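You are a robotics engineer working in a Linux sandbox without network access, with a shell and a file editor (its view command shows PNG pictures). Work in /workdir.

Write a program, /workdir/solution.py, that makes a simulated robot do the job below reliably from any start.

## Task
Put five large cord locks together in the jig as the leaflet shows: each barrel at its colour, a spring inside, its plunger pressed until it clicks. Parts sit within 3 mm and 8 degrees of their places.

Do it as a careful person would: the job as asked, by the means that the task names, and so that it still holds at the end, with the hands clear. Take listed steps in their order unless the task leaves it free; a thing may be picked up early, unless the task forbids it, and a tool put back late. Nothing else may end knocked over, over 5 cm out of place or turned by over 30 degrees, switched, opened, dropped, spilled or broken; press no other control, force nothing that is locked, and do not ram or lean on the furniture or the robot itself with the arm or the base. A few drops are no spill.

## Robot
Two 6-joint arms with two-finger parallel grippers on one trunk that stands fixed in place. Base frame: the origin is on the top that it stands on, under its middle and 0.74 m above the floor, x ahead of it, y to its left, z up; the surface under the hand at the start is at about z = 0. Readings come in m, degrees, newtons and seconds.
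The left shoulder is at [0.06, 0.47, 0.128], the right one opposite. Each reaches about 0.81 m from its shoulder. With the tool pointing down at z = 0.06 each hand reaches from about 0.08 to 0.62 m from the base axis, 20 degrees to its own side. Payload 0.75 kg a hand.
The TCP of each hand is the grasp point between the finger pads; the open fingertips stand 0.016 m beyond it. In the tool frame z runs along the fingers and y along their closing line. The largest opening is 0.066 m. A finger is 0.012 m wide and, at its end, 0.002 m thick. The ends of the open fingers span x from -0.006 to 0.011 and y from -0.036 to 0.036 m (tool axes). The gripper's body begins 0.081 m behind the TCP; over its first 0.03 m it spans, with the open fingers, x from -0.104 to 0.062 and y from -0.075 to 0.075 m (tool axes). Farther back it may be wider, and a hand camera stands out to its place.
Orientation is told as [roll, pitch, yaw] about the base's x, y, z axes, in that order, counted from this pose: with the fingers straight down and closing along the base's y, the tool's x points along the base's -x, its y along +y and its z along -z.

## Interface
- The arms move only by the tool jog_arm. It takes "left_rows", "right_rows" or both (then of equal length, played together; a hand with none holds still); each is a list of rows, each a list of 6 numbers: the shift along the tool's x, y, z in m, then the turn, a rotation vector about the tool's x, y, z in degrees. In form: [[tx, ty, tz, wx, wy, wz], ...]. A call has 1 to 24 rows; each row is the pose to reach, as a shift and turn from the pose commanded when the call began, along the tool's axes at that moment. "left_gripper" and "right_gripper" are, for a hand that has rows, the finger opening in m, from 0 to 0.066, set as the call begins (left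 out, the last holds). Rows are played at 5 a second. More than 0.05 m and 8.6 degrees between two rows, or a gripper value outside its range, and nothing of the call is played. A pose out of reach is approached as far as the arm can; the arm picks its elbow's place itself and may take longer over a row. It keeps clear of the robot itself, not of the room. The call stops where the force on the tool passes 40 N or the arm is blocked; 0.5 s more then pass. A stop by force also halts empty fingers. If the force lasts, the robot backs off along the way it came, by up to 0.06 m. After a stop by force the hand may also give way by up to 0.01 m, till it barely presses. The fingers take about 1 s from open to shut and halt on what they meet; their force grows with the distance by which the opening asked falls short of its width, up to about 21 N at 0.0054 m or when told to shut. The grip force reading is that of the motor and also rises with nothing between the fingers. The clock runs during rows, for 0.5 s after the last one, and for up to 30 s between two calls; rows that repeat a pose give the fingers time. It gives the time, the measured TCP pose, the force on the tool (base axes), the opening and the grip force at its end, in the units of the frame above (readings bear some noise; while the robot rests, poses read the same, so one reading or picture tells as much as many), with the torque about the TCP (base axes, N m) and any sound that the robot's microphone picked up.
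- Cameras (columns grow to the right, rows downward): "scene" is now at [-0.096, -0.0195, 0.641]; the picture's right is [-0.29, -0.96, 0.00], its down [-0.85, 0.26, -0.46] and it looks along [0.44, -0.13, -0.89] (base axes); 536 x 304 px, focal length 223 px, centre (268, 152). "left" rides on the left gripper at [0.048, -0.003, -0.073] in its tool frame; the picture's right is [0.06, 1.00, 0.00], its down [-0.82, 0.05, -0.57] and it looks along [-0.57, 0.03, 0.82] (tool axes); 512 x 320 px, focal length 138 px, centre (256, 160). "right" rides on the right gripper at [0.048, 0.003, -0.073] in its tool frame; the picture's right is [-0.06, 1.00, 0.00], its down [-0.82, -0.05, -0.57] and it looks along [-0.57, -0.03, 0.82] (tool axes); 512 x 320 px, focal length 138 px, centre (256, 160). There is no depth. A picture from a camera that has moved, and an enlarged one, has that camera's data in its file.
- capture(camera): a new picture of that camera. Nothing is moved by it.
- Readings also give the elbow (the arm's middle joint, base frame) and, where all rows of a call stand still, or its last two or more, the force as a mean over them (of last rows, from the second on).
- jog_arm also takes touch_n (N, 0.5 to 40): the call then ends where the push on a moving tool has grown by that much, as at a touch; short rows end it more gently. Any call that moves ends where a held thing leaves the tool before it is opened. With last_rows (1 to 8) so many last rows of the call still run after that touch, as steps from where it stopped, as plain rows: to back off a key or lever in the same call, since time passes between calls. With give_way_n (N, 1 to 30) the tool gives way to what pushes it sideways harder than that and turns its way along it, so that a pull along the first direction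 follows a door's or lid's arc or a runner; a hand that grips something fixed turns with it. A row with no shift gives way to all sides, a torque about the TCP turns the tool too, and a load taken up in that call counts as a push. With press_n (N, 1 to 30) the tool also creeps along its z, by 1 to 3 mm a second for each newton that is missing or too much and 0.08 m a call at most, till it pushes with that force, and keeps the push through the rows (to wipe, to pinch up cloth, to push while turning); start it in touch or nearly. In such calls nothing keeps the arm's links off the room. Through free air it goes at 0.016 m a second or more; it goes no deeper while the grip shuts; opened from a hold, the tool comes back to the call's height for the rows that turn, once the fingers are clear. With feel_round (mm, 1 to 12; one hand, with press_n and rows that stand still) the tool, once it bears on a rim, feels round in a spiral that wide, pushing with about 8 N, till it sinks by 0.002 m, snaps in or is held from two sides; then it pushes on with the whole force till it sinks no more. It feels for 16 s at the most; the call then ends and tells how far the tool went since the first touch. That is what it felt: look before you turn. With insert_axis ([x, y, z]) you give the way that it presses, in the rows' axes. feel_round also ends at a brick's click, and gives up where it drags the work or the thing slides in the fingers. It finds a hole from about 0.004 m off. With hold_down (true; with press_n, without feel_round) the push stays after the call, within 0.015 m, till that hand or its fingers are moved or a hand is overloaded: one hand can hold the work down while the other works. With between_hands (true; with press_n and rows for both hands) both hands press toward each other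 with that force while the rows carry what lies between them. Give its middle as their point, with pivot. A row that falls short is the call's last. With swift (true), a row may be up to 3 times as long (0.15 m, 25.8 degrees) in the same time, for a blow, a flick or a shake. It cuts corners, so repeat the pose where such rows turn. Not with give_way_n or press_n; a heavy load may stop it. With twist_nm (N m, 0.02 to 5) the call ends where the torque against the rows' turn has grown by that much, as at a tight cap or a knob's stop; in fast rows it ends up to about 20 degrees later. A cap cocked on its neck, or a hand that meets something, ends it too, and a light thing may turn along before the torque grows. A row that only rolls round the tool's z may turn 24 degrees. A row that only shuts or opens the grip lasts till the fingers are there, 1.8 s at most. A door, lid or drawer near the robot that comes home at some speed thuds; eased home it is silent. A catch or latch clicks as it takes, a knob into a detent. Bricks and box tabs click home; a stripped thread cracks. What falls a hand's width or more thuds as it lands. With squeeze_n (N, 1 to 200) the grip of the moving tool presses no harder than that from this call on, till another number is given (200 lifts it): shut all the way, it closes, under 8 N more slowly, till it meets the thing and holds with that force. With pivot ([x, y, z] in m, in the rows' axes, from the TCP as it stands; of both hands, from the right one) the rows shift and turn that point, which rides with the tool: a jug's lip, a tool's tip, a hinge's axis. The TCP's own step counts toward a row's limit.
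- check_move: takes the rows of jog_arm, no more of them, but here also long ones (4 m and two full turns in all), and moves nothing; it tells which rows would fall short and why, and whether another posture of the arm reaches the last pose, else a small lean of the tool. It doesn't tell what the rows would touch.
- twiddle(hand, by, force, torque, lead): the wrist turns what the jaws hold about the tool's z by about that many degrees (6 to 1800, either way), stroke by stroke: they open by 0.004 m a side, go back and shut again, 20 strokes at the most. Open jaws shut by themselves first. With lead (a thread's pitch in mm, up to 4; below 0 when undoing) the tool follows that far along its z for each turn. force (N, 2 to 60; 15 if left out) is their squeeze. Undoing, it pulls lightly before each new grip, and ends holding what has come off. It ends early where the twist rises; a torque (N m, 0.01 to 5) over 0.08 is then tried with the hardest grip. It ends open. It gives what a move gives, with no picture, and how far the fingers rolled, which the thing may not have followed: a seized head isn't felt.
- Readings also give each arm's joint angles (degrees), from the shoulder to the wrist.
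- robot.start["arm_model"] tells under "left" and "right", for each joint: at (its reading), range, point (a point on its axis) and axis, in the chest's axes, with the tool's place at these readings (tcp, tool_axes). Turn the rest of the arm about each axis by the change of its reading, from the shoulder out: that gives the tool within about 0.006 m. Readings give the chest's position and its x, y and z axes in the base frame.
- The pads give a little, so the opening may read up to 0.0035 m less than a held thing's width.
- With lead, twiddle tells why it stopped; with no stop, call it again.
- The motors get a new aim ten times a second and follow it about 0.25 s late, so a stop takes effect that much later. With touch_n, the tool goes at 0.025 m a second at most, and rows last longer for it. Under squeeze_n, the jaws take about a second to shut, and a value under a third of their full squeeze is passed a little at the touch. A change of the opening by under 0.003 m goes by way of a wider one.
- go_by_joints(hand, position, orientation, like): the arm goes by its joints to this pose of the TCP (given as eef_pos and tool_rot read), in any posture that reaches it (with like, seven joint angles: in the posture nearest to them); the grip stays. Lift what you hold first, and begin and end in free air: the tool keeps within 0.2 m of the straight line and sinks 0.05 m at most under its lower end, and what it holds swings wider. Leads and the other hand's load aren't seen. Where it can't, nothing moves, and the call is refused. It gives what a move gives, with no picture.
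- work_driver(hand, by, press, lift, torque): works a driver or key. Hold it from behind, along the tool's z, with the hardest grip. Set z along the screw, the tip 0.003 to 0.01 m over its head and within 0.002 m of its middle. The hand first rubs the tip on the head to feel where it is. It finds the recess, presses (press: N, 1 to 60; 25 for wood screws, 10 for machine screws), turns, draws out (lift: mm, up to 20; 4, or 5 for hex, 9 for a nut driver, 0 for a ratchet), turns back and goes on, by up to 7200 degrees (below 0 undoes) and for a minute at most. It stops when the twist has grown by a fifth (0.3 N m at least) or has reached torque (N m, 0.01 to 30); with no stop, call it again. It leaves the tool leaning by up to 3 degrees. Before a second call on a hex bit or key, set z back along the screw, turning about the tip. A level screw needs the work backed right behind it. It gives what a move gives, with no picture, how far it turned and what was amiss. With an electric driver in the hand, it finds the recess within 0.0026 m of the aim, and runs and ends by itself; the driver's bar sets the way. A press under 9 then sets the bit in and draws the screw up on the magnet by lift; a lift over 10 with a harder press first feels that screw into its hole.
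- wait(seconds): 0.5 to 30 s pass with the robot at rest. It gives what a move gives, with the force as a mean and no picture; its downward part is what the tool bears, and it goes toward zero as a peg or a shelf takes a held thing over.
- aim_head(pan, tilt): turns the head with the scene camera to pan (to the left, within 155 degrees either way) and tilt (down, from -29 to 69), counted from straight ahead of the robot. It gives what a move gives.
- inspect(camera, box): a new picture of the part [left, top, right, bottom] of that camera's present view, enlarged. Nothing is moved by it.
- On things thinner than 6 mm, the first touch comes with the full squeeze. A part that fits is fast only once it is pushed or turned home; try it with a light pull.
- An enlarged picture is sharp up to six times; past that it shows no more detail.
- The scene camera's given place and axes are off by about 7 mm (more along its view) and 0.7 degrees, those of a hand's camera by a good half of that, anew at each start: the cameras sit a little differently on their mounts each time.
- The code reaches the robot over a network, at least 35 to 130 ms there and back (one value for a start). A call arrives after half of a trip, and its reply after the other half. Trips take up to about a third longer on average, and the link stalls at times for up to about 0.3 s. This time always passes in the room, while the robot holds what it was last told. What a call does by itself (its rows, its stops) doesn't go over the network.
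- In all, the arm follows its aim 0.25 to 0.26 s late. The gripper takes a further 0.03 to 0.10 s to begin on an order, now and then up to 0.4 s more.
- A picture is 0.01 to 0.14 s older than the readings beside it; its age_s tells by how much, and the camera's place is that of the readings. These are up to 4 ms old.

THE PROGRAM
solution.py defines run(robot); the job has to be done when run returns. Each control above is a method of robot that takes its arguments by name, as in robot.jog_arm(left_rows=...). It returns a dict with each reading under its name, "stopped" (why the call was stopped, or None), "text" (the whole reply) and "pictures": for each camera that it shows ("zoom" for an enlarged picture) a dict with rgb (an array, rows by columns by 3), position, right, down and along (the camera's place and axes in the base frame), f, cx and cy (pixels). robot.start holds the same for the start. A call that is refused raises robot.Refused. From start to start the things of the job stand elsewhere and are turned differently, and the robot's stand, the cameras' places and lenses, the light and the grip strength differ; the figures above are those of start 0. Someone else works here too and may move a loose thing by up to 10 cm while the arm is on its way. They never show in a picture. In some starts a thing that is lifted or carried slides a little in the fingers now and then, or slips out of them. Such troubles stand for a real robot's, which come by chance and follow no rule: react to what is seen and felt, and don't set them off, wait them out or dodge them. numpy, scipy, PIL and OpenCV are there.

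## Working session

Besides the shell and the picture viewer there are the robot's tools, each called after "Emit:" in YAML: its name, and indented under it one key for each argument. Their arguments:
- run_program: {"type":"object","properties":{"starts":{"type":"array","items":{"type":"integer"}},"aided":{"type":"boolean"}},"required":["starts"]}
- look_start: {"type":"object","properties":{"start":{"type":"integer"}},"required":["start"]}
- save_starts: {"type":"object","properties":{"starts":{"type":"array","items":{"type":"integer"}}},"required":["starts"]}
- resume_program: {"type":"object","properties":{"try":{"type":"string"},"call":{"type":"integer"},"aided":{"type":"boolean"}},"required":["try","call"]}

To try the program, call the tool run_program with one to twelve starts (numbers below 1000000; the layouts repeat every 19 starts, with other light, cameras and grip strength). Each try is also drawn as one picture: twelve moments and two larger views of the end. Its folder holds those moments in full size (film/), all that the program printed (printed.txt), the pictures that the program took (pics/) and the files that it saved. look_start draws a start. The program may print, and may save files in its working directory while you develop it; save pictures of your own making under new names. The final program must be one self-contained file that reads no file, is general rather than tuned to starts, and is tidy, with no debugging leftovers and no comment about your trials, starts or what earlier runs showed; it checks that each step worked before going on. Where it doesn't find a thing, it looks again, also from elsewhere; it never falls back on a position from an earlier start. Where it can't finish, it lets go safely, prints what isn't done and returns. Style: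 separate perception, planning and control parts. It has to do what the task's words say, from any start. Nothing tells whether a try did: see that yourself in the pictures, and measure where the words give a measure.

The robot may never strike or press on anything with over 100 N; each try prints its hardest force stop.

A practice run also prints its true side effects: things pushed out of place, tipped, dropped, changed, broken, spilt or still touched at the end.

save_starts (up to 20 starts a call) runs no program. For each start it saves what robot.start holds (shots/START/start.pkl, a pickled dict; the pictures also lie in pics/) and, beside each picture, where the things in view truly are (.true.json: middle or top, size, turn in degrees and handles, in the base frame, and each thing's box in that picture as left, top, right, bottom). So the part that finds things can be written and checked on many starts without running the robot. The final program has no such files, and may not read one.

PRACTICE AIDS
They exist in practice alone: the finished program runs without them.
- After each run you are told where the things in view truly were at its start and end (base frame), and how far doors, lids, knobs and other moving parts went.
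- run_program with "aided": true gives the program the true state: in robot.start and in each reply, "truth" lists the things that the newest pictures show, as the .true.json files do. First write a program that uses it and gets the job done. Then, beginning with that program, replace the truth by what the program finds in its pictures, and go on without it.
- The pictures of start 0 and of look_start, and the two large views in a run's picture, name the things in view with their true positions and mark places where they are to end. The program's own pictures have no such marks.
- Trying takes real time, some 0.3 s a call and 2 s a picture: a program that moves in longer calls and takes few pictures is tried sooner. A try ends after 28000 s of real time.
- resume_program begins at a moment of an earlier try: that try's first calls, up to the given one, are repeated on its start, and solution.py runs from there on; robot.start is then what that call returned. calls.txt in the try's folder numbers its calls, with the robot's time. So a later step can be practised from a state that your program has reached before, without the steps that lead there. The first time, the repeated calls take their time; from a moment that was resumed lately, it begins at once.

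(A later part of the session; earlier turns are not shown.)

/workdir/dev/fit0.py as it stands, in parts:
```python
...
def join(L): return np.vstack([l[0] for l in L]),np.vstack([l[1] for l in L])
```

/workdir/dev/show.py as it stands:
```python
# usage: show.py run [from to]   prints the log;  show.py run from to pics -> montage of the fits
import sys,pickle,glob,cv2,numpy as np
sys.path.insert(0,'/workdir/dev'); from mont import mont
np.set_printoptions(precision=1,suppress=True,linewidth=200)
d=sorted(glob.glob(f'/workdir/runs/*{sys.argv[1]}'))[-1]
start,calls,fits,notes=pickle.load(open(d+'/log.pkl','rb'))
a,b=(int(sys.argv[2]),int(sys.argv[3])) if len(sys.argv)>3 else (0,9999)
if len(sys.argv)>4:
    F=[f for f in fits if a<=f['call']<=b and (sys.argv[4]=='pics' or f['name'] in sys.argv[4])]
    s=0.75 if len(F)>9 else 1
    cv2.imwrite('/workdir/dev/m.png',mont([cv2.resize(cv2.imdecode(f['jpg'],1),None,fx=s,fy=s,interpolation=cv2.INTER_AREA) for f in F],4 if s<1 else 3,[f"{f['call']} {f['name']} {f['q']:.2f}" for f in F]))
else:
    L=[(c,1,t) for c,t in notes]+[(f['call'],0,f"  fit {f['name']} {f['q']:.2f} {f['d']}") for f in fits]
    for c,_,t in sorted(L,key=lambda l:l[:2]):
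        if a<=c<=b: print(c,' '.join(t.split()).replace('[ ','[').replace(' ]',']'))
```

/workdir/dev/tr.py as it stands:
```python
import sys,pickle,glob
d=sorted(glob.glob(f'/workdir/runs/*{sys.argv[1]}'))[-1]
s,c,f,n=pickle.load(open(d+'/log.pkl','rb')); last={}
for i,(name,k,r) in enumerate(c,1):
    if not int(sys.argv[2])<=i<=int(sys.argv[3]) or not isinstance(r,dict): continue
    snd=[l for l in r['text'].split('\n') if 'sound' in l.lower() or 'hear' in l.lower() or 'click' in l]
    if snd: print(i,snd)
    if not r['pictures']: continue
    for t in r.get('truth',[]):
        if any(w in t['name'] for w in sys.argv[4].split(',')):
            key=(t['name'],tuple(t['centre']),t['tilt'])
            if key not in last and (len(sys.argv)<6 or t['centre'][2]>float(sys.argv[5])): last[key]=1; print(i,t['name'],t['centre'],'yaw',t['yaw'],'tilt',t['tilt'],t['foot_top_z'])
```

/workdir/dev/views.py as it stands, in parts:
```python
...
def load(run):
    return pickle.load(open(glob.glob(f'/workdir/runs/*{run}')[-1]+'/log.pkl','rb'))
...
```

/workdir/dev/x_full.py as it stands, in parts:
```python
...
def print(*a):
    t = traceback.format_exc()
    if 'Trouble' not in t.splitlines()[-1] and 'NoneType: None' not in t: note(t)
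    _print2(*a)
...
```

Emit:
run_program:
  starts: [57,58,59,60,61,62,63,64,65,66,67,68]
  aided: true

```text
start 57: the program ran to its end; ended at 920 s after 529 calls; force stops 0; side effects: none; picture: runs/022_start57/film.png
truly, at the start (base frame, m): jig base middle [0.24, -0.045, 0.019], turned -90.0 degrees; nest plate middle [0.12, -0.054, 0.007], turned -89.0 degrees; red lock barrel middle [0.182, 0.151, 0.016], turned 144.0 degrees; large coil spring middle [0.35, 0.082, 0.008], turned -84.0 degrees; yellow lock barrel middle [0.158, 0.099, 0.016], turned 151.0 degrees; green lock barrel middle [0.128, 0.164, 0.016], turned -31.0 degrees; large coil spring middle [0.311, -0.14, 0.008], turned -177.0 degrees; blue lock barrel middle [0.335, 0.145, 0.016], turned 176.0 degrees; white lock barrel middle [0.368, 0.031, 0.016], turned -17.0 degrees; large coil spring middle [0.225, -0.207, 0.008], turned -74.0 degrees; red lock plunger middle [0.253, -0.271, 0.016], turned -54.0 degrees; yellow lock plunger middle [0.328, -0.426, 0.016], turned -58.0 degrees; green lock plunger middle [0.062, -0.173, 0.016], turned -48.0 degrees; blue lock plunger middle [0.137, -0.302, 0.016], turned -51.0 degrees; white lock plunger middle [0.102, -0.243, 0.016], turned 85.0 degrees; leaflet middle [0.503, 0.042, 0.133], turned -89.0 degrees
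truly, at the end (base frame, m): jig base middle [0.24, -0.045, 0.019], turned -90.0 degrees; nest plate middle [0.238, -0.045, 0.025], turned -90.0 degrees; red lock barrel middle [0.241, 0.027, 0.034], turned -91.0 degrees; large coil spring middle [0.241, 0.027, 0.028], turned 105.0 degrees; yellow lock barrel middle [0.241, -0.009, 0.034], turned -90.0 degrees; green lock barrel middle [0.241, -0.045, 0.034], turned 90.0 degrees; large coil spring middle [0.24, -0.081, 0.028], turned 122.0 degrees; blue lock barrel middle [0.241, -0.082, 0.034], turned 90.0 degrees; white lock barrel middle [0.241, -0.117, 0.034], turned -89.0 degrees; large coil spring middle [0.241, -0.117, 0.028], turned 150.0 degrees; red lock plunger middle [0.241, 0.027, 0.051], turned 89.0 degrees; yellow lock plunger middle [0.241, -0.009, 0.051], turned -91.0 degrees; green lock plunger middle [0.241, -0.045, 0.051], turned 89.0 degrees; blue lock plunger middle [0.241, -0.082, 0.051], turned -92.0 degrees; white lock plunger middle [0.241, -0.117, 0.051], turned -92.0 degrees; idler gear middle [0.23, -0.565, 0.005], turned -90.0 degrees
All five locks are put together.

start 58: the program ran to its end; ended at 1383 s after 970 calls; force stops 0; side effects: none; picture: runs/022_start58/film.png
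truly, at the start (base frame, m): jig base middle [0.34, 0.005, 0.019], turned -90.0 degrees; nest plate middle [0.156, -0.019, 0.007], turned -94.0 degrees; red lock barrel middle [0.261, 0.274, 0.016], turned -126.0 degrees; large coil spring middle [0.347, 0.175, 0.008], turned 13.0 degrees; yellow lock barrel middle [0.208, 0.136, 0.016], turned 124.0 degrees; large coil spring middle [0.468, 0.011, 0.008], turned 96.0 degrees; green lock barrel middle [0.38, 0.314, 0.016], turned 140.0 degrees; blue lock barrel middle [0.356, 0.213, 0.016], turned -160.0 degrees; large coil spring middle [0.422, 0.013, 0.008], turned -102.0 degrees; white lock barrel middle [0.442, 0.177, 0.016], turned 127.0 degrees; large coil spring middle [0.419, -0.074, 0.008], turned 141.0 degrees; red lock plunger middle [0.417, -0.227, 0.016], turned -150.0 degrees; yellow lock plunger middle [0.381, -0.273, 0.016], turned -41.0 degrees; green lock plunger middle [0.291, -0.255, 0.016], turned 162.0 degrees; blue lock plunger middle [0.275, -0.315, 0.016], turned 94.0 degrees; white lock plunger middle [0.409, -0.148, 0.016], turned -145.0 degrees
truly, at the end (base frame, m): jig base middle [0.34, 0.005, 0.019], turned -90.0 degrees; nest plate middle [0.338, 0.005, 0.025], turned -90.0 degrees; red lock barrel middle [0.34, 0.077, 0.034], turned -90.0 degrees; yellow lock barrel middle [0.341, 0.042, 0.034], turned 90.0 degrees; green lock barrel middle [0.189, 0.0, 0.016], turned 0.0 degrees; blue lock barrel middle [0.34, -0.03, 0.034], turned 89.0 degrees; white lock barrel middle [0.341, -0.066, 0.034], turned 90.0 degrees; red lock plunger middle [0.34, 0.077, 0.051], turned -90.0 degrees; yellow lock plunger middle [0.341, 0.042, 0.051], turned 90.0 degrees; green lock plunger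 middle [0.189, 0.0, 0.033], turned 179.0 degrees; blue lock plunger middle [0.34, -0.03, 0.051], turned -91.0 degrees; white lock plunger middle [0.341, -0.066, 0.051], turned 90.0 degrees; idler gear middle [0.33, -0.515, 0.005], turned -90.0 degrees; large gear middle [0.27, -0.6, 0.018], turned -90.0 degrees; spindle gear middle [0.375, -0.6, 0.038], turned -90.0 degrees; thumb nut middle [0.44, -0.515, 0.008], turned -90.0 degrees
Again: the left arm fell short.
Again: the green plunger isn't where it was.
Again: the green plunger isn't where it was.
Again: the green plunger isn't where it was.
Again: the green plunger isn't where it was.
Again: the green plunger isn't where it was.
Again: the green plunger isn't where it was.
Again: the green plunger isn't where it was.
Not done: green plunger.

start 59: the program ran to its end; ended at 969 s after 568 calls; force stops 0; side effects: none; picture: runs/022_start59/film.png
truly, at the start (base frame, m): jig base middle [0.34, 0.005, 0.019], turned -90.0 degrees; nest plate middle [0.161, -0.042, 0.007], turned -72.0 degrees; red lock barrel middle [0.385, 0.292, 0.016], turned 74.0 degrees; large coil spring middle [0.414, 0.17, 0.008], turned -121.0 degrees; yellow lock barrel middle [0.315, 0.158, 0.016], turned -167.0 degrees; large coil spring middle [0.423, 0.116, 0.008], turned -89.0 degrees; green lock barrel middle [0.151, 0.144, 0.016], turned -50.0 degrees; large coil spring middle [0.385, -0.162, 0.008], turned 85.0 degrees; blue lock barrel middle [0.407, 0.239, 0.016], turned 70.0 degrees; white lock barrel middle [0.476, 0.153, 0.016], turned 67.0 degrees; red lock plunger middle [0.437, -0.258, 0.016], turned 100.0 degrees; yellow lock plunger middle [0.477, -0.247, 0.016], turned -97.0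 degrees; green lock plunger middle [0.34, -0.217, 0.016], turned 68.0 degrees; blue lock plunger middle [0.326, -0.359, 0.016], turned -30.0 degrees; white lock plunger middle [0.452, -0.154, 0.016], turned -76.0 degrees; leaflet middle [0.609, 0.005, 0.133], turned -90.0 degrees
truly, at the end (base frame, m): jig base middle [0.34, 0.005, 0.019], turned -90.0 degrees; nest plate middle [0.338, 0.005, 0.025], turned -90.0 degrees; red lock barrel middle [0.34, 0.078, 0.034], turned -91.0 degrees; large coil spring middle [0.34, 0.078, 0.028], turned 163.0 degrees; yellow lock barrel middle [0.34, 0.042, 0.034], turned 89.0 degrees; large coil spring middle [0.34, 0.041, 0.028], turned 174.0 degrees; green lock barrel middle [0.34, 0.005, 0.034], turned 89.0 degrees; large coil spring middle [0.34, -0.066, 0.028], turned -3.0 degrees; blue lock barrel middle [0.34, -0.031, 0.034], turned -90.0 degrees; white lock barrel middle [0.34, -0.066, 0.034], turned -91.0 degrees; red lock plunger middle [0.34, 0.078, 0.051], turned -90.0 degrees; yellow lock plunger middle [0.34, 0.042, 0.051], turned -90.0 degrees; green lock plunger middle [0.34, 0.005, 0.051], turned -91.0 degrees; blue lock plunger middle [0.34, -0.031, 0.051], turned -90.0 degrees; white lock plunger middle [0.34, -0.066, 0.051], turned 90.0 degrees; idler gear middle [0.33, -0.515, 0.005], turned -90.0 degrees
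All five locks are put together.

start 60: the program ran to its end; ended at 1005 s after 592 calls; force stops 0; side effects: none; picture: runs/022_start60/film.png
truly, at the start (base frame, m): jig base middle [0.34, 0.055, 0.019], turned -90.0 degrees; nest plate middle [0.138, 0.077, 0.007], turned 94.0 degrees; red lock barrel middle [0.51, 0.356, 0.016], turned 133.0 degrees; large coil spring middle [0.453, 0.187, 0.008], turned 41.0 degrees; yellow lock barrel middle [0.204, 0.191, 0.016], turned 0.0 degrees; large coil spring middle [0.414, 0.252, 0.008], turned 175.0 degrees; green lock barrel middle [0.275, 0.327, 0.016], turned -10.0 degrees; large coil spring middle [0.465, 0.133, 0.008], turned 175.0 degrees; blue lock barrel middle [0.455, 0.363, 0.016], turned 98.0 degrees; large coil spring middle [0.429, 0.035, 0.008], turned 148.0 degrees; white lock barrel middle [0.27, 0.189, 0.016], turned 55.0 degrees; large coil spring middle [0.445, -0.046, 0.008], turned -50.0 degrees; red lock plunger middle [0.434, -0.144, 0.016], turned -104.0 degrees; yellow lock plunger middle [0.327, -0.112, 0.016], turned 30.0 degrees; green lock plunger middle [0.24, -0.052, 0.016], turned -140.0 degrees; blue lock plunger middle [0.277, -0.284, 0.016], turned 96.0 degrees
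truly, at the end (base frame, m): jig base middle [0.34, 0.055, 0.019], turned -90.0 degrees; nest plate middle [0.338, 0.055, 0.025], turned -90.0 degrees; red lock barrel middle [0.341, 0.127, 0.034], turned -90.0 degrees; large coil spring middle [0.34, 0.091, 0.028], turned 135.0 degrees; yellow lock barrel middle [0.34, 0.091, 0.034], turned -91.0 degrees; large coil spring middle [0.341, 0.127, 0.028], turned 98.0 degrees; green lock barrel middle [0.341, 0.055, 0.034], turned 90.0 degrees; large coil spring middle [0.341, 0.055, 0.028], turned 79.0 degrees; blue lock barrel middle [0.34, 0.018, 0.034], turned -90.0 degrees; large coil spring middle [0.34, 0.018, 0.028], turned 88.0 degrees; white lock barrel middle [0.341, -0.018, 0.034], turned -90.0 degrees; large coil spring middle [0.341, -0.017, 0.028], turned 3.0 degrees; red lock plunger middle [0.341, 0.127, 0.051], turned 90.0 degrees; yellow lock plunger middle [0.34, 0.091, 0.051], turned 88.0 degrees; green lock plunger middle [0.341, 0.055, 0.051], turned -91.0 degrees; blue lock plunger middle [0.34, 0.018, 0.051], turned -91.0 degrees
Again: stopped in row 9 (left hand): the held thing left the tool; the commanded pose is now the measured one.
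All five locks are put together.

start 61: the program ran to its end; ended at 1588 s after 1077 calls; force stops 0; side effects: none; picture: runs/022_start61/film.png
truly, at the start (base frame, m): jig base middle [0.24, -0.045, 0.019], turned -90.0 degrees; nest plate middle [0.137, -0.099, 0.007], turned -102.0 degrees; red lock barrel middle [0.229, 0.183, 0.016], turned 80.0 degrees; large coil spring middle [0.365, 0.08, 0.008], turned -39.0 degrees; yellow lock barrel middle [0.128, 0.067, 0.016], turned 54.0 degrees; large coil spring middle [0.307, 0.07, 0.008], turned -167.0 degrees; green lock barrel middle [0.196, 0.126, 0.016], turned -130.0 degrees; large coil spring middle [0.35, -0.05, 0.008], turned -110.0 degrees; blue lock barrel middle [0.309, 0.141, 0.016], turned -26.0 degrees; large coil spring middle [0.296, -0.227, 0.008], turned 46.0 degrees; white lock barrel middle [0.261, 0.131, 0.016], turned 153.0 degrees; large coil spring middle [0.377, -0.102, 0.008], turned -28.0 degrees; red lock plunger middle [0.183, -0.304, 0.016], turned 106.0 degrees; yellow lock plunger middle [0.297, -0.36, 0.016], turned -14.0 degrees; green lock plunger middle [0.021, -0.289, 0.016], turned -48.0 degrees; blue lock plunger middle [0.163, -0.25, 0.016], turned 128.0 degrees
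truly, at the end (base frame, m): jig base middle [0.24, -0.045, 0.019], turned -90.0 degrees; nest plate middle [0.238, -0.045, 0.025], turned -90.0 degrees; red lock barrel middle [0.24, 0.026, 0.034], turned 90.0 degrees; large coil spring middle [0.241, 0.026, 0.028], turned 176.0 degrees; yellow lock barrel middle [0.24, -0.01, 0.034], turned -90.0 degrees; large coil spring middle [0.24, -0.01, 0.028], turned 107.0 degrees; green lock barrel middle [0.24, -0.046, 0.034], turned 90.0 degrees; large coil spring middle [0.241, -0.046, 0.028], turned 120.0 degrees; blue lock barrel middle [0.241, -0.081, 0.034], turned 89.0 degrees; large coil spring middle [0.241, -0.117, 0.028], turned -30.0 degrees; white lock barrel middle [0.241, -0.117, 0.034], turned -90.0 degrees; red lock plunger middle [0.24, 0.026, 0.051], turned -90.0 degrees; yellow lock plunger middle [0.24, -0.01, 0.051], turned -90.0 degrees; green lock plunger middle [0.24, -0.046, 0.051], turned 90.0 degrees; blue lock plunger middle [0.241, -0.081, 0.051], turned -91.0 degrees; white lock plunger middle [0.241, -0.117, 0.051], turned 90.0 degrees
Again: stopped in row 5 (right hand): the held thing left the tool; the commanded pose is now the measured one
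Looking again: the nest plate isn't in sight.
Again: the nest plate isn't where it was.
Again: the nest plate doesn't enter its place.
Again: the red barrel isn't where it was.
All five locks are put together.

start 62: the program ran to its end; ended at 18 s after 24 calls; force stops 0; side effects: none; picture: runs/022_start62/film.png
truly, at the start (base frame, m): jig base middle [0.34, 0.055, 0.019], turned -90.0 degrees; nest plate middle [0.148, 0.063, 0.007], turned -86.0 degrees; red lock barrel middle [0.254, 0.278, 0.016], turned -177.0 degrees; yellow lock barrel middle [0.221, 0.145, 0.016], turned 16.0 degrees; green lock barrel middle [0.208, 0.35, 0.016], turned -131.0 degrees; blue lock barrel middle [0.44, 0.182, 0.016], turned -64.0 degrees; white lock barrel middle [0.33, 0.299, 0.016], turned 0.0 degrees; red lock plunger middle [0.377, -0.126, 0.016], turned -54.0 degrees; yellow lock plunger middle [0.32, -0.215, 0.016], turned 155.0 degrees; green lock plunger middle [0.205, -0.141, 0.016], turned -119.0 degrees; blue lock plunger middle [0.136, -0.215, 0.016], turned 81.0 degrees; white lock plunger middle [0.211, -0.088, 0.016], turned 5.0 degrees; leaflet middle [0.605, 0.096, 0.133], turned -90.0 degrees; idler gear middle [0.33, -0.465, 0.005], turned -90.0 degrees
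truly, at the end (base frame, m): jig base middle [0.34, 0.055, 0.019], turned -90.0 degrees; nest plate middle [0.148, 0.063, 0.007], turned -86.0 degrees; red lock barrel middle [0.254, 0.278, 0.016], turned -177.0 degrees; yellow lock barrel middle [0.221, 0.145, 0.016], turned 16.0 degrees; large coil spring middle [0.414, 0.117, 0.008], turned 11.0 degrees; green lock barrel middle [0.208, 0.35, 0.016], turned -131.0 degrees; blue lock barrel middle [0.44, 0.182, 0.016], turned -64.0 degrees; white lock barrel middle [0.33, 0.299, 0.016], turned 0.0 degrees; red lock plunger middle [0.377, -0.126, 0.016], turned -54.0 degrees; yellow lock plunger middle [0.32, -0.215, 0.016], turned 155.0 degrees; green lock plunger middle [0.205, -0.141, 0.016], turned -119.0 degrees; blue lock plunger middle [0.136, -0.215, 0.016], turned 81.0 degrees; white lock plunger middle [0.211, -0.088, 0.016], turned 5.0 degrees; large gear middle [0.27, -0.55, 0.018], turned -90.0 degrees; idler gear middle [0.33, -0.465, 0.005], turned -90.0 degrees; spindle gear middle [0.375, -0.55, 0.038], turned -90.0 degrees
Not done: nest plate, the five locks.
patches])
                                 ~~~~~~~~~~~~~~~~~~~~~~~~~~^~~~~~~~~~~
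TypeError: unsupported operan

start 63: the program ran to its end; ended at 961 s after 537 calls; force stops 0; side effects: none; picture: runs/022_start63/film.png
truly, at the start (base frame, m): jig base middle [0.34, -0.045, 0.019], turned -90.0 degrees; nest plate middle [0.101, -0.119, 0.007], turned 96.0 degrees; red lock barrel middle [0.418, 0.268, 0.016], turned -61.0 degrees; large coil spring middle [0.408, 0.079, 0.008], turned 90.0 degrees; yellow lock barrel middle [0.279, 0.185, 0.016], turned 86.0 degrees; green lock barrel middle [0.219, 0.249, 0.016], turned -95.0 degrees; large coil spring middle [0.423, -0.008, 0.008], turned 11.0 degrees; blue lock barrel middle [0.469, 0.164, 0.016], turned 71.0 degrees; white lock barrel middle [0.266, 0.128, 0.016], turned -172.0 degrees; large coil spring middle [0.426, -0.046, 0.008], turned 167.0 degrees; red lock plunger middle [0.428, -0.26, 0.016], turned 20.0 degrees; yellow lock plunger middle [0.446, -0.208, 0.016], turned 17.0 degrees; green lock plunger middle [0.313, -0.217, 0.016], turned -6.0 degrees; blue lock plunger middle [0.172, -0.299, 0.016], turned -37.0 degrees; white lock plunger middle [0.253, -0.292, 0.016], turned -85.0 degrees; leaflet middle [0.609, -0.045, 0.133], turned -90.0 degrees
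truly, at the end (base frame, m): jig base middle [0.34, -0.045, 0.019], turned -90.0 degrees; nest plate middle [0.338, -0.045, 0.025], turned -90.0 degrees; red lock barrel middle [0.341, 0.027, 0.034], turned 90.0 degrees; yellow lock barrel middle [0.341, -0.009, 0.034], turned -90.0 degrees; green lock barrel middle [0.341, -0.045, 0.034], turned 90.0 degrees; blue lock barrel middle [0.34, -0.08, 0.034], turned -90.0 degrees; white lock barrel middle [0.341, -0.117, 0.034], turned 89.0 degrees; red lock plunger middle [0.341, 0.027, 0.051], turned 90.0 degrees; yellow lock plunger middle [0.341, -0.009, 0.051], turned 90.0 degrees; green lock plunger middle [0.341, -0.045, 0.051], turned 90.0 degrees; blue lock plunger middle [0.34, -0.08, 0.051], turned 89.0 degrees; white lock plunger middle [0.341, -0.117, 0.051], turned -91.0 degrees; idler gear middle [0.33, -0.565, 0.005], turned -90.0 degrees; large gear middle [0.27, -0.65, 0.018], turned -90.0 degrees; spindle gear middle [0.375, -0.65, 0.038], turned -90.0 degrees; thumb nut middle [0.44, -0.565, 0.008], turned -90.0 degrees
All five locks are put together.

start 64: the program ran to its end; ended at 1147 s after 756 calls; force stops 0; side effects: none; picture: runs/022_start64/film.png
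truly, at the start (base frame, m): jig base middle [0.34, 0.155, 0.019], turned -90.0 degrees; nest plate middle [0.093, 0.182, 0.007], turned -84.0 degrees; red lock barrel middle [0.287, 0.455, 0.016], turned -99.0 degrees; large coil spring middle [0.446, 0.254, 0.008], turned 56.0 degrees; yellow lock barrel middle [0.268, 0.307, 0.016], turned -168.0 degrees; large coil spring middle [0.413, 0.245, 0.008], turned 112.0 degrees; green lock barrel middle [0.202, 0.293, 0.016], turned -46.0 degrees; large coil spring middle [0.451, 0.188, 0.008], turned 132.0 degrees; blue lock barrel middle [0.381, 0.419, 0.016], turned -63.0 degrees; large coil spring middle [0.48, 0.236, 0.008], turned 148.0 degrees; white lock barrel middle [0.293, 0.364, 0.016], turned -107.0 degrees; large coil spring middle [0.41, 0.051, 0.008], turned 163.0 degrees; red lock plunger middle [0.454, 0.004, 0.016], turned -164.0 degrees; yellow lock plunger middle [0.288, -0.175, 0.016], turned -14.0 degrees; green lock plunger middle [0.146, -0.014, 0.016], turned 152.0 degrees; blue lock plunger middle [0.291, -0.007, 0.016], turned 18.0 degrees
truly, at the end (base frame, m): jig base middle [0.34, 0.155, 0.019], turned -90.0 degrees; nest plate middle [0.338, 0.155, 0.025], turned -90.0 degrees; red lock barrel middle [0.34, 0.227, 0.034], turned 90.0 degrees; large coil spring middle [0.34, 0.227, 0.028], turned 137.0 degrees; yellow lock barrel middle [0.34, 0.191, 0.034], turned -90.0 degrees; large coil spring middle [0.34, 0.191, 0.028], turned -61.0 degrees; green lock barrel middle [0.34, 0.155, 0.034], turned -91.0 degrees; large coil spring middle [0.34, 0.119, 0.028], turned -140.0 degrees; blue lock barrel middle [0.341, 0.119, 0.034], turned -90.0 degrees; large coil spring middle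 [0.34, 0.156, 0.028], turned -123.0 degrees; white lock barrel middle [0.341, 0.084, 0.034], turned -90.0 degrees; large coil spring middle [0.341, 0.083, 0.028], turned 150.0 degrees; red lock plunger middle [0.34, 0.227, 0.051], turned -93.0 degrees; yellow lock plunger middle [0.34, 0.191, 0.051], turned 91.0 degrees; green lock plunger middle [0.34, 0.155, 0.051], turned 88.0 degrees; blue lock plunger middle [0.341, 0.119, 0.051], turned 91.0 degrees
All five locks are put together.

start 65: the program ran to its end; ended at 1380 s after 964 calls; force stops 0; side effects: none; picture: runs/022_start65/film.png
truly, at the start (base frame, m): jig base middle [0.29, -0.045, 0.019], turned -90.0 degrees; nest plate middle [0.121, -0.04, 0.007], turned -72.0 degrees; red lock barrel middle [0.309, 0.355, 0.016], turned -52.0 degrees; large coil spring middle [0.384, 0.083, 0.008], turned 13.0 degrees; yellow lock barrel middle [0.242, 0.247, 0.016], turned -160.0 degrees; large coil spring middle [0.377, 0.027, 0.008], turned 41.0 degrees; green lock barrel middle [0.106, 0.204, 0.016], turned 82.0 degrees; large coil spring middle [0.387, -0.117, 0.008], turned -75.0 degrees; blue lock barrel middle [0.411, 0.184, 0.016], turned -114.0 degrees; large coil spring middle [0.356, -0.011, 0.008], turned -159.0 degrees; white lock barrel middle [0.339, 0.184, 0.016], turned 149.0 degrees; large coil spring middle [0.372, -0.15, 0.008], turned 129.0 degrees; red lock plunger middle [0.343, -0.203, 0.016], turned -179.0 degrees; yellow lock plunger middle [0.127, -0.203, 0.016], turned -174.0 degrees; green lock plunger middle [0.214, -0.156, 0.016], turned 32.0 degrees; blue lock plunger middle [0.17, -0.241, 0.016], turned -89.0 degrees
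truly, at the end (base frame, m): jig base middle [0.29, -0.045, 0.019], turned -90.0 degrees; nest plate middle [0.288, -0.045, 0.025], turned -90.0 degrees; red lock barrel middle [0.29, 0.026, 0.034], turned 90.0 degrees; large coil spring middle [0.29, 0.026, 0.028], turned -151.0 degrees; yellow lock barrel middle [0.29, -0.009, 0.034], turned -90.0 degrees; large coil spring middle [0.29, -0.009, 0.028], turned -53.0 degrees; green lock barrel middle [0.29, -0.045, 0.034], turned -91.0 degrees; large coil spring middle [0.29, -0.082, 0.028], turned 179.0 degrees; blue lock barrel middle [0.29, -0.082, 0.034], turned 90.0 degrees; large coil spring middle [0.29, -0.045, 0.028], turned 60.0 degrees; white lock barrel middle [0.29, -0.118, 0.034], turned -88.0 degrees; large coil spring middle [0.29, -0.117, 0.028], turned 32.0 degrees; red lock plunger middle [0.29, 0.026, 0.051], turned -90.0 degrees; yellow lock plunger middle [0.29, -0.009, 0.051], turned 90.0 degrees; green lock plunger middle [0.29, -0.045, 0.051], turned -90.0 degrees; blue lock plunger middle [0.29, -0.082, 0.051], turned 90.0 degrees
Again: the yellow barrel isn't where it was.
All five locks are put together.

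start 66: the program ran to its end; ended at 1291 s after 823 calls; force stops 0; side effects: none; picture: runs/022_start66/film.png
truly, at the start (base frame, m): jig base middle [0.29, 0.105, 0.019], turned -90.0 degrees; nest plate middle [0.139, 0.122, 0.007], turned 62.0 degrees; red lock barrel middle [0.254, 0.375, 0.016], turned -4.0 degrees; large coil spring middle [0.307, 0.283, 0.008], turned -147.0 degrees; yellow lock barrel middle [0.182, 0.38, 0.016], turned -58.0 degrees; large coil spring middle [0.374, 0.181, 0.008], turned 10.0 degrees; green lock barrel middle [0.12, 0.292, 0.016], turned 140.0 degrees; large coil spring middle [0.367, 0.082, 0.008], turned 128.0 degrees; blue lock barrel middle [0.416, 0.326, 0.016], turned -75.0 degrees; large coil spring middle [0.396, 0.129, 0.008], turned -15.0 degrees; white lock barrel middle [0.396, 0.22, 0.016], turned -83.0 degrees; large coil spring middle [0.379, -0.001, 0.008], turned 19.0 degrees; red lock plunger middle [0.397, -0.116, 0.016], turned -52.0 degrees; yellow lock plunger middle [0.415, -0.184, 0.016], turned -114.0 degrees; green lock plunger middle [0.29, -0.057, 0.016], turned 20.0 degrees; blue lock plunger middle [0.195, -0.055, 0.016], turned 14.0 degrees
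truly, at the end (base frame, m): jig base middle [0.29, 0.105, 0.019], turned -90.0 degrees; nest plate middle [0.288, 0.105, 0.025], turned -90.0 degrees; red lock barrel middle [0.29, 0.177, 0.034], turned -89.0 degrees; yellow lock barrel middle [0.29, 0.141, 0.034], turned -90.0 degrees; green lock barrel middle [0.29, 0.105, 0.034], turned -89.0 degrees; blue lock barrel middle [0.29, 0.07, 0.034], turned 90.0 degrees; white lock barrel middle [0.291, 0.034, 0.034], turned 90.0 degrees; red lock plunger middle [0.29, 0.177, 0.051], turned 91.0 degrees; yellow lock plunger middle [0.29, 0.141, 0.051], turned -89.0 degrees; green lock plunger middle [0.29, 0.105, 0.051], turned 91.0 degrees; blue lock plunger middle [0.29, 0.07, 0.051], turned 90.0 degrees; white lock plunger middle [0.291, 0.034, 0.051], turned 90.0 degrees; large gear middle [0.22, -0.5, 0.018], turned -90.0 degrees; spindle gear middle [0.325, -0.5, 0.038], turned -90.0 degrees; idler gear middle [0.28, -0.415, 0.005], turned -90.0 degrees; thumb nut middle [0.39, -0.415, 0.008], turned -90.0 degrees
All five locks are put together.

start 67: the program ran to its end; ended at 1056 s after 594 calls; force stops 0; side effects: none; picture: runs/022_start67/film.png
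truly, at the start (base frame, m): jig base middle [0.33, 0.053, 0.019], turned 83.0 degrees; nest plate middle [0.169, -0.004, 0.007], turned 51.0 degrees; red lock barrel middle [0.306, 0.349, 0.016], turned -103.0 degrees; yellow lock barrel middle [0.208, 0.181, 0.016], turned 121.0 degrees; green lock barrel middle [0.134, 0.195, 0.016], turned 105.0 degrees; blue lock barrel middle [0.442, 0.162, 0.016], turned 23.0 degrees; white lock barrel middle [0.355, 0.213, 0.016], turned -153.0 degrees; red lock plunger middle [0.46, -0.045, 0.016], turned -167.0 degrees; yellow lock plunger middle [0.398, -0.251, 0.016], turned -57.0 degrees; green lock plunger middle [0.307, -0.174, 0.016], turned -32.0 degrees; blue lock plunger middle [0.191, -0.24, 0.016], turned -134.0 degrees; white lock plunger middle [0.371, -0.15, 0.016], turned 130.0 degrees; leaflet middle [0.616, 0.076, 0.133], turned -90.0 degrees
truly, at the end (base frame, m): jig base middle [0.33, 0.053, 0.019], turned 83.0 degrees; nest plate middle [0.333, 0.053, 0.025], turned 83.0 degrees; red lock barrel middle [0.322, -0.018, 0.034], turned 83.0 degrees; yellow lock barrel middle [0.326, 0.017, 0.034], turned -97.0 degrees; green lock barrel middle [0.331, 0.054, 0.034], turned -97.0 degrees; blue lock barrel middle [0.335, 0.089, 0.034], turned -97.0 degrees; white lock barrel middle [0.339, 0.125, 0.034], turned -97.0 degrees; red lock plunger middle [0.322, -0.018, 0.051], turned -98.0 degrees; yellow lock plunger middle [0.326, 0.017, 0.051], turned -97.0 degrees; green lock plunger middle [0.331, 0.054, 0.051], turned 83.0 degrees; blue lock plunger middle [0.335, 0.089, 0.051], turned 83.0 degrees; white lock plunger middle [0.339, 0.125, 0.051], turned 84.0 degrees; large gear middle [0.27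, -0.55, 0.018], turned -90.0 degrees; idler gear middle [0.33, -0.465, 0.005], turned -90.0 degrees; spindle gear middle [0.375, -0.55, 0.038], turned -90.0 degrees; thumb nut middle [0.44, -0.465, 0.008], turned -90.0 degrees
Again: the yellow barrel isn't where it was.
All five locks are put together.

start 68: the program ran to its end; ended at 962 s after 564 calls; force stops 0; side effects: none; picture: runs/022_start68/film.png
truly, at the start (base frame, m): jig base middle [0.34, 0.055, 0.019], turned -90.0 degrees; nest plate middle [0.191, 0.016, 0.007], turned -56.0 degrees; red lock barrel middle [0.318, 0.224, 0.016], turned -2.0 degrees; large coil spring middle [0.423, 0.217, 0.008], turned 162.0 degrees; yellow lock barrel middle [0.183, 0.181, 0.016], turned 61.0 degrees; large coil spring middle [0.406, 0.127, 0.008], turned 122.0 degrees; green lock barrel middle [0.209, 0.346, 0.016], turned 33.0 degrees; blue lock barrel middle [0.369, 0.324, 0.016], turned -118.0 degrees; white lock barrel middle [0.238, 0.275, 0.016], turned -148.0 degrees; large coil spring middle [0.418, 0.075, 0.008], turned -11.0 degrees; red lock plunger middle [0.472, -0.21, 0.016], turned 157.0 degrees; yellow lock plunger middle [0.363, -0.244, 0.016], turned -82.0 degrees; green lock plunger middle [0.313, -0.188, 0.016], turned -103.0 degrees; blue lock plunger middle [0.19, -0.163, 0.016], turned 131.0 degrees; white lock plunger middle [0.328, -0.116, 0.016], turned -106.0 degrees; leaflet middle [0.598, 0.082, 0.133], turned -91.0 degrees
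truly, at the end (base frame, m): jig base middle [0.34, 0.055, 0.019], turned -90.0 degrees; nest plate middle [0.338, 0.055, 0.025], turned -90.0 degrees; red lock barrel middle [0.34, 0.126, 0.034], turned -90.0 degrees; large coil spring middle [0.341, 0.126, 0.028], turned 26.0 degrees; yellow lock barrel middle [0.341, 0.091, 0.034], turned 90.0 degrees; large coil spring middle [0.34, 0.091, 0.028], turned 0.0 degrees; green lock barrel middle [0.341, 0.055, 0.034], turned 90.0 degrees; blue lock barrel middle [0.34, 0.019, 0.034], turned 91.0 degrees; white lock barrel middle [0.34, -0.017, 0.034], turned -91.0 degrees; large coil spring middle [0.341, 0.019, 0.028], turned -51.0 degrees; red lock plunger middle [0.34, 0.126, 0.051], turned -91.0 degrees; yellow lock plunger middle [0.341, 0.091, 0.051], turned 90.0 degrees; green lock plunger middle [0.341, 0.055, 0.051], turned 90.0 degrees; blue lock plunger middle [0.34, 0.019, 0.051], turned -90.0 degrees; white lock plunger middle [0.34, -0.017, 0.051], turned 89.0 degrees; large gear middle [0.27, -0.55, 0.018], turned -90.0 degrees
All five locks are put together.
```

```bash
cd /workdir; python3 dev/sum.py 022 | grep -v 'All five\|WIGGLE' | cut -c1-150 | head -70; python3 - <<'E'
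import pickle
for s in range(57,69):
    st,calls,fits,notes=pickle.load(open(f'/workdir/runs/022_start{s}/log.pkl','rb'))
    print(s,'provoked' if any(t.startswith('FORCED') for c,t in notes) else '', 'wiggles',sum(t.startswith('WIGGLE') for c,t in notes),[(c,' '.join(t.split())[6:]) for c,t in notes if t.startswith('FOUND')])
E
```

```text
022_start57 529 minq fing:0.96@45 base:0.59@48 nest:0.63@64 jig:0.58@422 barr:0.68@215 spri:0.47@364 plun:0.56@501
    [('snap', 5)] [] Fmax 16
    338 SEATED spring for the blue lock False 1 
022_start58 970 minq fing:0.98@26 base:0.54@39 nest:0.72@62 jig:0.62@922 barr:0.68@229 spri:0.26@359 plun:0.3@903
    [('snap', 5)] [] Fmax 32
    469 SEATED red plunger False True 
    473 SEATED red plunger False True 
    584 SEATED green plunger False True 
    588 SEATED green plunger False True 
    597 SEATED green plunger False True 
    611 Again: the left arm fell short.
    639 Again: the green plunger isn't where it was.
    659 Again: the green plunger isn't where it was.
    724 Again: the green plunger isn't where it was.
    746 Again: the green plunger isn't where it was.
    768 Again: the green plunger isn't where it was.
    834 Again: the green plunger isn't where it was.
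    856 Again: the green plunger isn't where it was.
    970 Not done: green plunger.
022_start59 568 minq fing:0.97@26 base:0.57@47 nest:0.69@51 jig:0.62@384 barr:0.7@105 spri:0.49@381 plun:0.62@541
    [('snap', 5)] [] Fmax 17
022_start60 592 minq fing:0.97@44 base:0.61@47 nest:0.64@52 jig:0.62@298 barr:0.68@166 spri:0.52@304 plun:0.61@570
    [('snap', 5)] [] Fmax 20
    72 Again: stopped in row 9 (left hand): the held thing left the tool; the commanded pos
    407 red plunger right cost 4.0 lean 0 relay
022_start61 1077 minq fing:0.96@42 base:0.63@38 nest:0.3@112 jig:0.65@522 barr:0.04@304 spri:0.13@601 plun:0.31@982
    [('snap', 5)] [] Fmax 18
    73 Again: stopped in row 5 (right hand): the held thing left the tool; the commanded po
    93 Looking again: the nest plate isn't in sight.
    107 nest plate right cost 9.0 lean 0
    112 Again: the nest plate isn't where it was.
    130 nest plate right cost 9.0 lean 0
    199 Again: the nest plate doesn't enter its place.
    304 Again: the red barrel isn't where it was.
    738 SEATED red plunger False True 
    742 SEATED red plunger False True 
    893 SEATED green plunger False True 
    895 SEATED green plunger False True 
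    908 SEATED green plunger False True 
022_start62 24 minq 
    [] [] Fmax 6
    24                        ~~~~~~~~~~~~~~~~~~~~~~~~~~^~~~~~~~~~~
TypeError: unsupported operand type(s) for -: 'NoneType' and 'float'

    24 Not done: nest plate, the five locks.
    24                        ~~~~~~~~~~~~~~~~~~~~~~~~~~^~~~~~~~~~~
TypeError: unsupported operand type(s) for -: 'NoneType' and 'float'

    24 patches])
                                 ~~~~~~~~~~~~~~~~~~~~~~~~~~^~~~~~~~~~~
Typ
022_start63 537 minq fing:0.95@26 base:0.54@39 nest:0.73@34 jig:0.58@76 barr:0.65@134 spri:0.53@365 plun:0.64@510
    [('snap', 5)] [] Fmax 19
022_start64 756 minq fing:0.95@43 base:0.46@39 nest:0.68@62 jig:0.53@662 barr:0.6@286 spri:0.17@369 plun:0.41@684
    [('snap', 5)] [] Fmax 18
    447 red plunger left cost 4.8 lean 30
    476 SEATED red plunger False True 
    478 SEATED red plunger False True 
    532 yellow plunger right cost 4.2 lean 0 relay
    608 SEATED green plunger False True 
    610 SEATED green plunger False True 
    623 SEATED green plunger False True 
022_start65 964 minq fing:0.93@26 base:0.64@47 nest:0.6@31 jig:0.58@350 barr:0.03@183 spri:0.19@482 plun:0.61@945
    [('snap', 5)] [] Fmax 18
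    183 Again: the yellow barrel isn't where it was.
    570 SEATED spring for the white lock False 1 
    573 SEATED spring for the white lock False 1 
    637 SEATED red plunger False True 
    641 SEATED red plunger False True 
    790 SEATED green plunger False True 
57  wiggles 1 []
58 provoked wiggles 0 [(189, 'green barrel [ 0. -0.7]'), (359, 'spring for the green lock [ 0.4 -0.6]'), (529, 'yellow plunger [ 3.9 -6.8]'), (903, 'blue plunger [-0.1 0.2]')]
59  wiggles 1 []
60  wiggles 0 []
61 provoked wiggles 14 [(398, 'green barrel [-1. -1.1]'), (614, 'spring for the green lock [-1.4 1.2]'), (827, 'yellow plunger [-0.4 0.1]'), (1010, 'blue plunger [-1.3 1.3]')]
62  wiggles 0 []
63  wiggles 2 []
64 provoked wiggles 3 [(193, 'green barrel [-1. 1.6]'), (369, 'spring for the green lock [-0.6 2.4]'), (532, 'yellow plunger [2.6 2.2]'), (684, 'blue plunger [-0. 1.5]')]
65 provoked wiggles 1 [(290, 'green barrel [-3.8 0.2]'), (482, 'spring for the green lock [-0.6 0.2]'), (728, 'yellow plunger [ 3.1 -1.9]'), (887, 'blue plunger [ 0.6 -0.7]')]
66 provoked wiggles 0 [(186, 'green barrel [-2.2 0.2]'), (364, 'spring for the green lock [-1.2 -0.6]'), (614, 'yellow plunger [-0.5 1.8]'), (752, 'blue plunger [-2.1 -4.5]')]
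67  wiggles 0 []
68  wiggles 1 []
```

```bash
cd /workdir && python3 dev/show.py 022_start58 596 613 | grep -v 'fit\|held' | cut -c1-130; python3 dev/tr.py 022_start58 575 620 'green lock' ; python3 - <<'E'
import pickle
for s,a,b in((58,575,612),):
    st,calls,fits,notes=pickle.load(open(f'/workdir/runs/022_start{s}/log.pkl','rb'))
    print([(i,r['heard']) for i,(n,k,r) in enumerate(calls,1) if isinstance(r,dict) and 'heard' in r])
    print(calls[610][2]['text'][:300])
E
echo; python3 dev/show.py 022_start60 64 78 | cut -c1-130;  python3 dev/tr.py 022_start60 60 100 nest; echo; python3 dev/show.py 022_start61 66 78 | cut -c1-130; python3 dev/tr.py 022_start61 60 135 nest,jig
```

```text
596 land l [-1.2 0.7 -3.8] [0.3 0.6 0.1] q [59. 33. 66. 4. 70. -31.]
597 gap green plunger 1.6
597 SEATED green plunger False True
598 land l [0.2 0.1 -0.7] [-0.3 0.1 -0.1] q [58. 34. 67. 4. 68. -32.]
599 glide l [-0.1 -0.6 1.2] [0.3 -0.2 -0.] F [0.8 -2.5 3.] w 33.5
600 glide l [-0.4 0.4 0.5] [0. -0. -0.] F [0.9 -1.8 3.3] w 33.5
601 glide l [0.7 -0.5 -0.6] [-0. -0. -0.] F [0.9 -1.7 3.5] w 33.5
603 glide l [-1.8 2.3 -4.5] [0.8 1. 0.3] F [0.1 -0.8 -5.] w 18.5
605 land l [-0.8 0.6 -2.9] [-0.3 -0.2 -0.] q [80. 25. 74. -10. 76. 83.]
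607 land l [-1.1 -3.2 9.9] [0.9 -0.2 0.2] q [80. 29. 82. -10. 63. 84.]
608 land l [-0.4 -4. 9.7] [1.3 -0.5 -0.1] q [80. 29. 82. -10. 63. 84.]
609 land l [0.3 -3.6 8.7] [1.4 -0.1 0.2] q [79. 29. 82. -10. 63. 83.]
610 glide l [0.1 0.1 -0.1] [-0.1 0. -0.] F [-1.6 1.7 29.7] w 18.5
611 PRINT Again: the left arm fell short.
613 glide l [-0. 13.8 -23.1] [0.4 -0.1 -0.] F [-0.3 -0.8 -3.8] w 33.5
576 green lock barrel [0.34, 0.005, 0.034] yaw -90.0 tilt 0 [0.018, 0.05]
576 green lock plunger [0.34, 0.006, 0.069] yaw 90.0 tilt 1 [0.053, 0.085]
584 green lock barrel [0.341, 0.005, 0.034] yaw -90.0 tilt 0 [0.018, 0.05]
584 green lock plunger [0.341, 0.005, 0.052] yaw 89.0 tilt 0 [0.037, 0.068]
603 ['heard: snap']
604 green lock barrel [0.339, 0.006, 0.083] yaw -90.0 tilt 2 [0.066, 0.099]
604 green lock plunger [0.339, 0.007, 0.1] yaw 89.0 tilt 2 [0.083, 0.116]
606 green lock barrel [0.188, 0.003, 0.085] yaw 1.0 tilt 2 [0.068, 0.101]
606 green lock plunger [0.188, 0.002, 0.102] yaw 180.0 tilt 2 [0.085, 0.118]
[(479, 'snap'), (554, 'snap'), (603, 'snap'), (928, 'snap'), (961, 'snap')]
clock: 959.2
left_eef_pos: [0.1815, -0.0155, 0.0568]
left_tool_rot: [-4.8, -9.7, 0.5]
left_wrist_force: [-0.2, 2.9, -0.8]
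left_mean force: [-0.15, 1.36, -0.58]
left_moment: [-0.15, -0.08, -0.03]
left_grip_width: 0.0335
left_gripper_force: 0.1
left_joint angles: [79.4, 29.0, 0.0, 82.3, -9.7, 62.6, 83

64 fit nest plate 0.77 [0.3 0.1 0. -0.2 -0.5 0.1]
65 land l [-0.7 -1.2 1.5] [-0.2 -0.3 0.3] q [78. 18. 104. 2. 59. -6.]
66 land l [-0. -0.5 1.] [-0.2 -0.1 0.] q [78. 18. 104. 2. 59. -6.]
67 fit nest plate 0.74 [-0.4 -0.2 -0.2 -0.1 0.2 -0.]
68 glide l [0. 0.9 0.1] [0. -0.1 0.1] F [0.6 -0.9 2.7] w 60.0
69 glide l [0. -0.6 -0.3] [0. 0.1 0.] F [0.1 -2. 2.8] w 60.0
70 glide l [-0. 0.8 -1.8] [0.1 0.4 0.] F [-0.7 3.6 1.8] w 60.0
72 PRINT Again: stopped in row 9 (left hand): the held thing left the tool; the commanded pose is now the measured one.
75 glide l [-0.2 2.6 3.5] [-0. 0.2 -0.1] F [0.9 -2.1 -3.3] w 59.6
61 nest plate [0.138, 0.077, 0.007] yaw 94.0 tilt 0 [0.0, 0.014]
81 nest plate [0.137, 0.083, 0.007] yaw 94.0 tilt 0 [0.0, 0.014]

66 glide r [-1. -2.9 0.6] [0.1 0.6 -0.] F [-0.1 1.4 -6.] w 46.7
67 fit nest plate 0.87 [-0.4 0.9 -0.1 0. 0.7 0.]
67 held [2.3 -0. 12.4] [1. -0.2]
68 land r [-1.5 -1.8 -4.3] [0.1 0.7 0.] q [74. 21. 86. -2. 75. -14.]
69 fit nest plate 0.87 [-0. -0. -0. 0. 0. -0.]
69 held [2.3 0. 12.4] [1.1 -0.1]
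70 fit jig 0.70 [-0.7 0.8 0.5 -0.1 -0.2 0.1]
71 land r [-1.9 -1.7 -5.4] [-0.3 1. -0.1] q [68. 24. 80. -2. 77. -20.]
72 fit nest plate 0.88 [-0. 0. 0.1 0.1 -0.1 0.]
72 held [2.2 0. 12.4] [1. -0.]
73 PRINT Again: stopped in row 5 (right hand): the held thing left the tool; the commanded pose is now the measured one.
76 glide r [-0.2 0.2 8.9] [0.1 -0.3 -0.] F [0.1 1.5 -4.5] w 59.6
61 jig base [0.24, -0.045, 0.019] yaw -90.0 tilt 0 [0.0, 0.038]
61 nest plate [0.137, -0.099, 0.007] yaw -102.0 tilt 0 [0.0, 0.014]
67 nest plate [0.137, -0.103, 0.098] yaw -102.0 tilt 0 [0.091, 0.105]
69 nest plate [0.186, -0.048, 0.093] yaw -90.0 tilt 0 [0.086, 0.101]
72 nest plate [0.236, -0.048, 0.092] yaw -90.0 tilt 1 [0.084, 0.1]
82 nest plate [0.237, -0.045, 0.025] yaw -90.0 tilt 0 [0.018, 0.032]
```

```bash
cd /workdir && python3 - <<'E'
import pickle
for s,cs in((60,(71,72,73,74)),(61,(65,66,68,71,73,74,75))):
    st,calls,fits,notes=pickle.load(open(f'/workdir/runs/022_start{s}/log.pkl','rb'))
    side='left' if s==60 else 'right'
    for c in cs:
        n,k,r=calls[c-1]
        print(s,c,n,len(k.get(side+'_rows',[])),k.get(side+'_gripper'),r['clock'],r[side+'_eef_pos'],r[side+'_grip_width'],r[side+'_gripper_force'],r[side+'_wrist_force'],r.get('heard'))
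    print([ (i,c[2][side+'_gripper_force']) for i,c in enumerate(calls,1) if c[1].get(side+'_gripper')==0.0][:8])
E
python3 dev/show.py 022_start61 93 215 | grep -v 'land\|held\|fit jig' | cut -c1-110 | awk 'NR<22 || /PRINT|PLAN|gap/' ; python3 dev/tr.py 022_start61 135 290 nest,jig | awk 'NR%3==1' | head -20
```

```text
60 71 jog_arm 6 0.0 142.1 [0.1404, 0.0801, 0.0172] 0.0468 28.4 [0.6, 1.7, 1.9] None
60 72 jog_arm 10 None 144.4 [0.1389, 0.0806, 0.0888] 0.0 22.6 [-0.6, 0.2, 3.5] None
60 73 wait 0 None 145.9 [0.1389, 0.0807, 0.0884] 0.0 22.9 [0.4, -0.8, 2.2] None
60 74 jog_arm 6 0.059800000000000006 148.5 [0.1389, 0.0811, 0.0878] 0.0596 0.0 [0.0, -1.0, 2.7] None
[(71, 28.4), (103, 28.8), (135, 29.0), (164, 28.9), (191, 29.3), (218, 29.3), (247, 29.0), (289, 29.1)]
61 65 jog_arm 6 0.0 117.7 [0.1376, -0.0938, 0.0179] 0.0467 32.4 [-0.1, 1.0, 6.1] None
61 66 jog_arm 10 None 120.3 [0.1371, -0.0967, 0.1089] 0.0467 32.4 [-0.1, 1.4, -6.0] None
61 68 jog_arm 7 None 122.5 [0.1855, -0.0419, 0.1039] 0.0467 33.1 [1.0, 0.9, 1.7] None
61 71 jog_arm 6 None 124.7 [0.2352, -0.0417, 0.1026] 0.0467 33.3 [-1.2, -2.4, 0.0] None
61 73 jog_arm 5 None 126.8 [0.2385, -0.0397, 0.0663] 0.0 26.2 [-0.8, -1.5, -0.3] None
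61 74 wait 0 None 128.4 [0.2385, -0.0397, 0.0664] 0.0 25.6 [-0.7, -2.3, -0.4] None
61 75 jog_arm 6 0.059800000000000006 130.9 [0.2385, -0.0396, 0.0665] 0.0596 0.0 [-0.8, -2.5, -0.6] None
[(65, 32.4), (145, 32.8), (239, 32.4), (275, 33.2), (289, 33.3), (491, 33.4), (626, 33.0), (655, 33.0)]
93 PRINT Looking again: the nest plate isn't in sight.
107 PLAN nest plate right cost 9.0 lean 0 at [264.1 -39.2]
112 fit nest plate 0.30 [11.6 -18.5 14. -0.6 -0.6 -2.7]
112 PRINT Again: the nest plate isn't where it was.
114 glide r [-1. -1.4 3.7] [0.3 -0.7 -0.] F [2.8 5.9 -2.4] w 59.6
130 PLAN nest plate right cost 9.0 lean 0 at [222.1 -51.4]
136 fit nest plate 0.48 [6. -15.9 18.7 -0. 0.3 0.]
141 fit nest plate 0.44 [-0.2 -0.2 -0.1 -0.1 -0.2 0.1]
142 glide r [0.5 0.8 0.] [0. 0. 0.] F [-0.5 1.2 3.3] w 59.6
143 glide r [0. -0.1 -0.8] [0. 0. 0.] F [0.3 2. 3.7] w 59.6
144 glide r [1. -0.2 -0.2] [0. -0. 0.] F [-0.1 1.3 2.4] w 59.6
146 glide r [-1.2 -3.5 -2.1] [-0.4 1. -0.2] F [0.5 2. -5.7] w 46.7
147 fit nest plate 0.50 [-0.4 -0.8 0.1 -0.4 -0.3 0.]
150 fit nest plate 0.54 [0.1 -0. 0. -0. 0.1 -0.1]
153 fit nest plate 0.50 [0.2 -0.1 -0.1 -0.3 0. -0.]
156 fit nest plate 0.52 [-0. -0. -0. -0.1 -0. 0.]
157 glide r [0.3 0.4 2.9] [-0. 0.1 0.] F [-0.6 -0.6 11.4] w 46.7
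158 glide r [0.1 0.2 4.3] [-0. 0.2 0.] F [-0.5 -2.4 15.2] w 46.7
159 WIGGLE 0.003 [0.7 1.8 0.2] F [-0.3 -2.1 11.7]
160 glide r [1.5 1.7 3.] [-0.2 0.9 -0.] F [0.5 -0.5 10.9] w 46.7
161 WIGGLE 0.005 [-1.3 -1.1 -0.3] F [0.2 0.2 15.2]
199 PRINT Again: the nest plate doesn't enter its place.
136 jig base [0.24, -0.045, 0.019] yaw -90.0 tilt 0 [0.0, 0.038]
150 nest plate [0.288, -0.047, 0.092] yaw 90.0 tilt 1 [0.082, 0.101]
164 nest plate [0.237, -0.047, 0.098] yaw 90.0 tilt 0 [0.091, 0.105]
179 nest plate [0.237, -0.044, 0.049] yaw 90.0 tilt 2 [0.041, 0.056]
199 nest plate [0.236, -0.048, 0.095] yaw 90.0 tilt 2 [0.087, 0.103]
241 nest plate [0.122, -0.102, 0.099] yaw -90.0 tilt 0 [0.092, 0.106]
250 nest plate [0.238, -0.045, 0.047] yaw -90.0 tilt 1 [0.039, 0.056]
```

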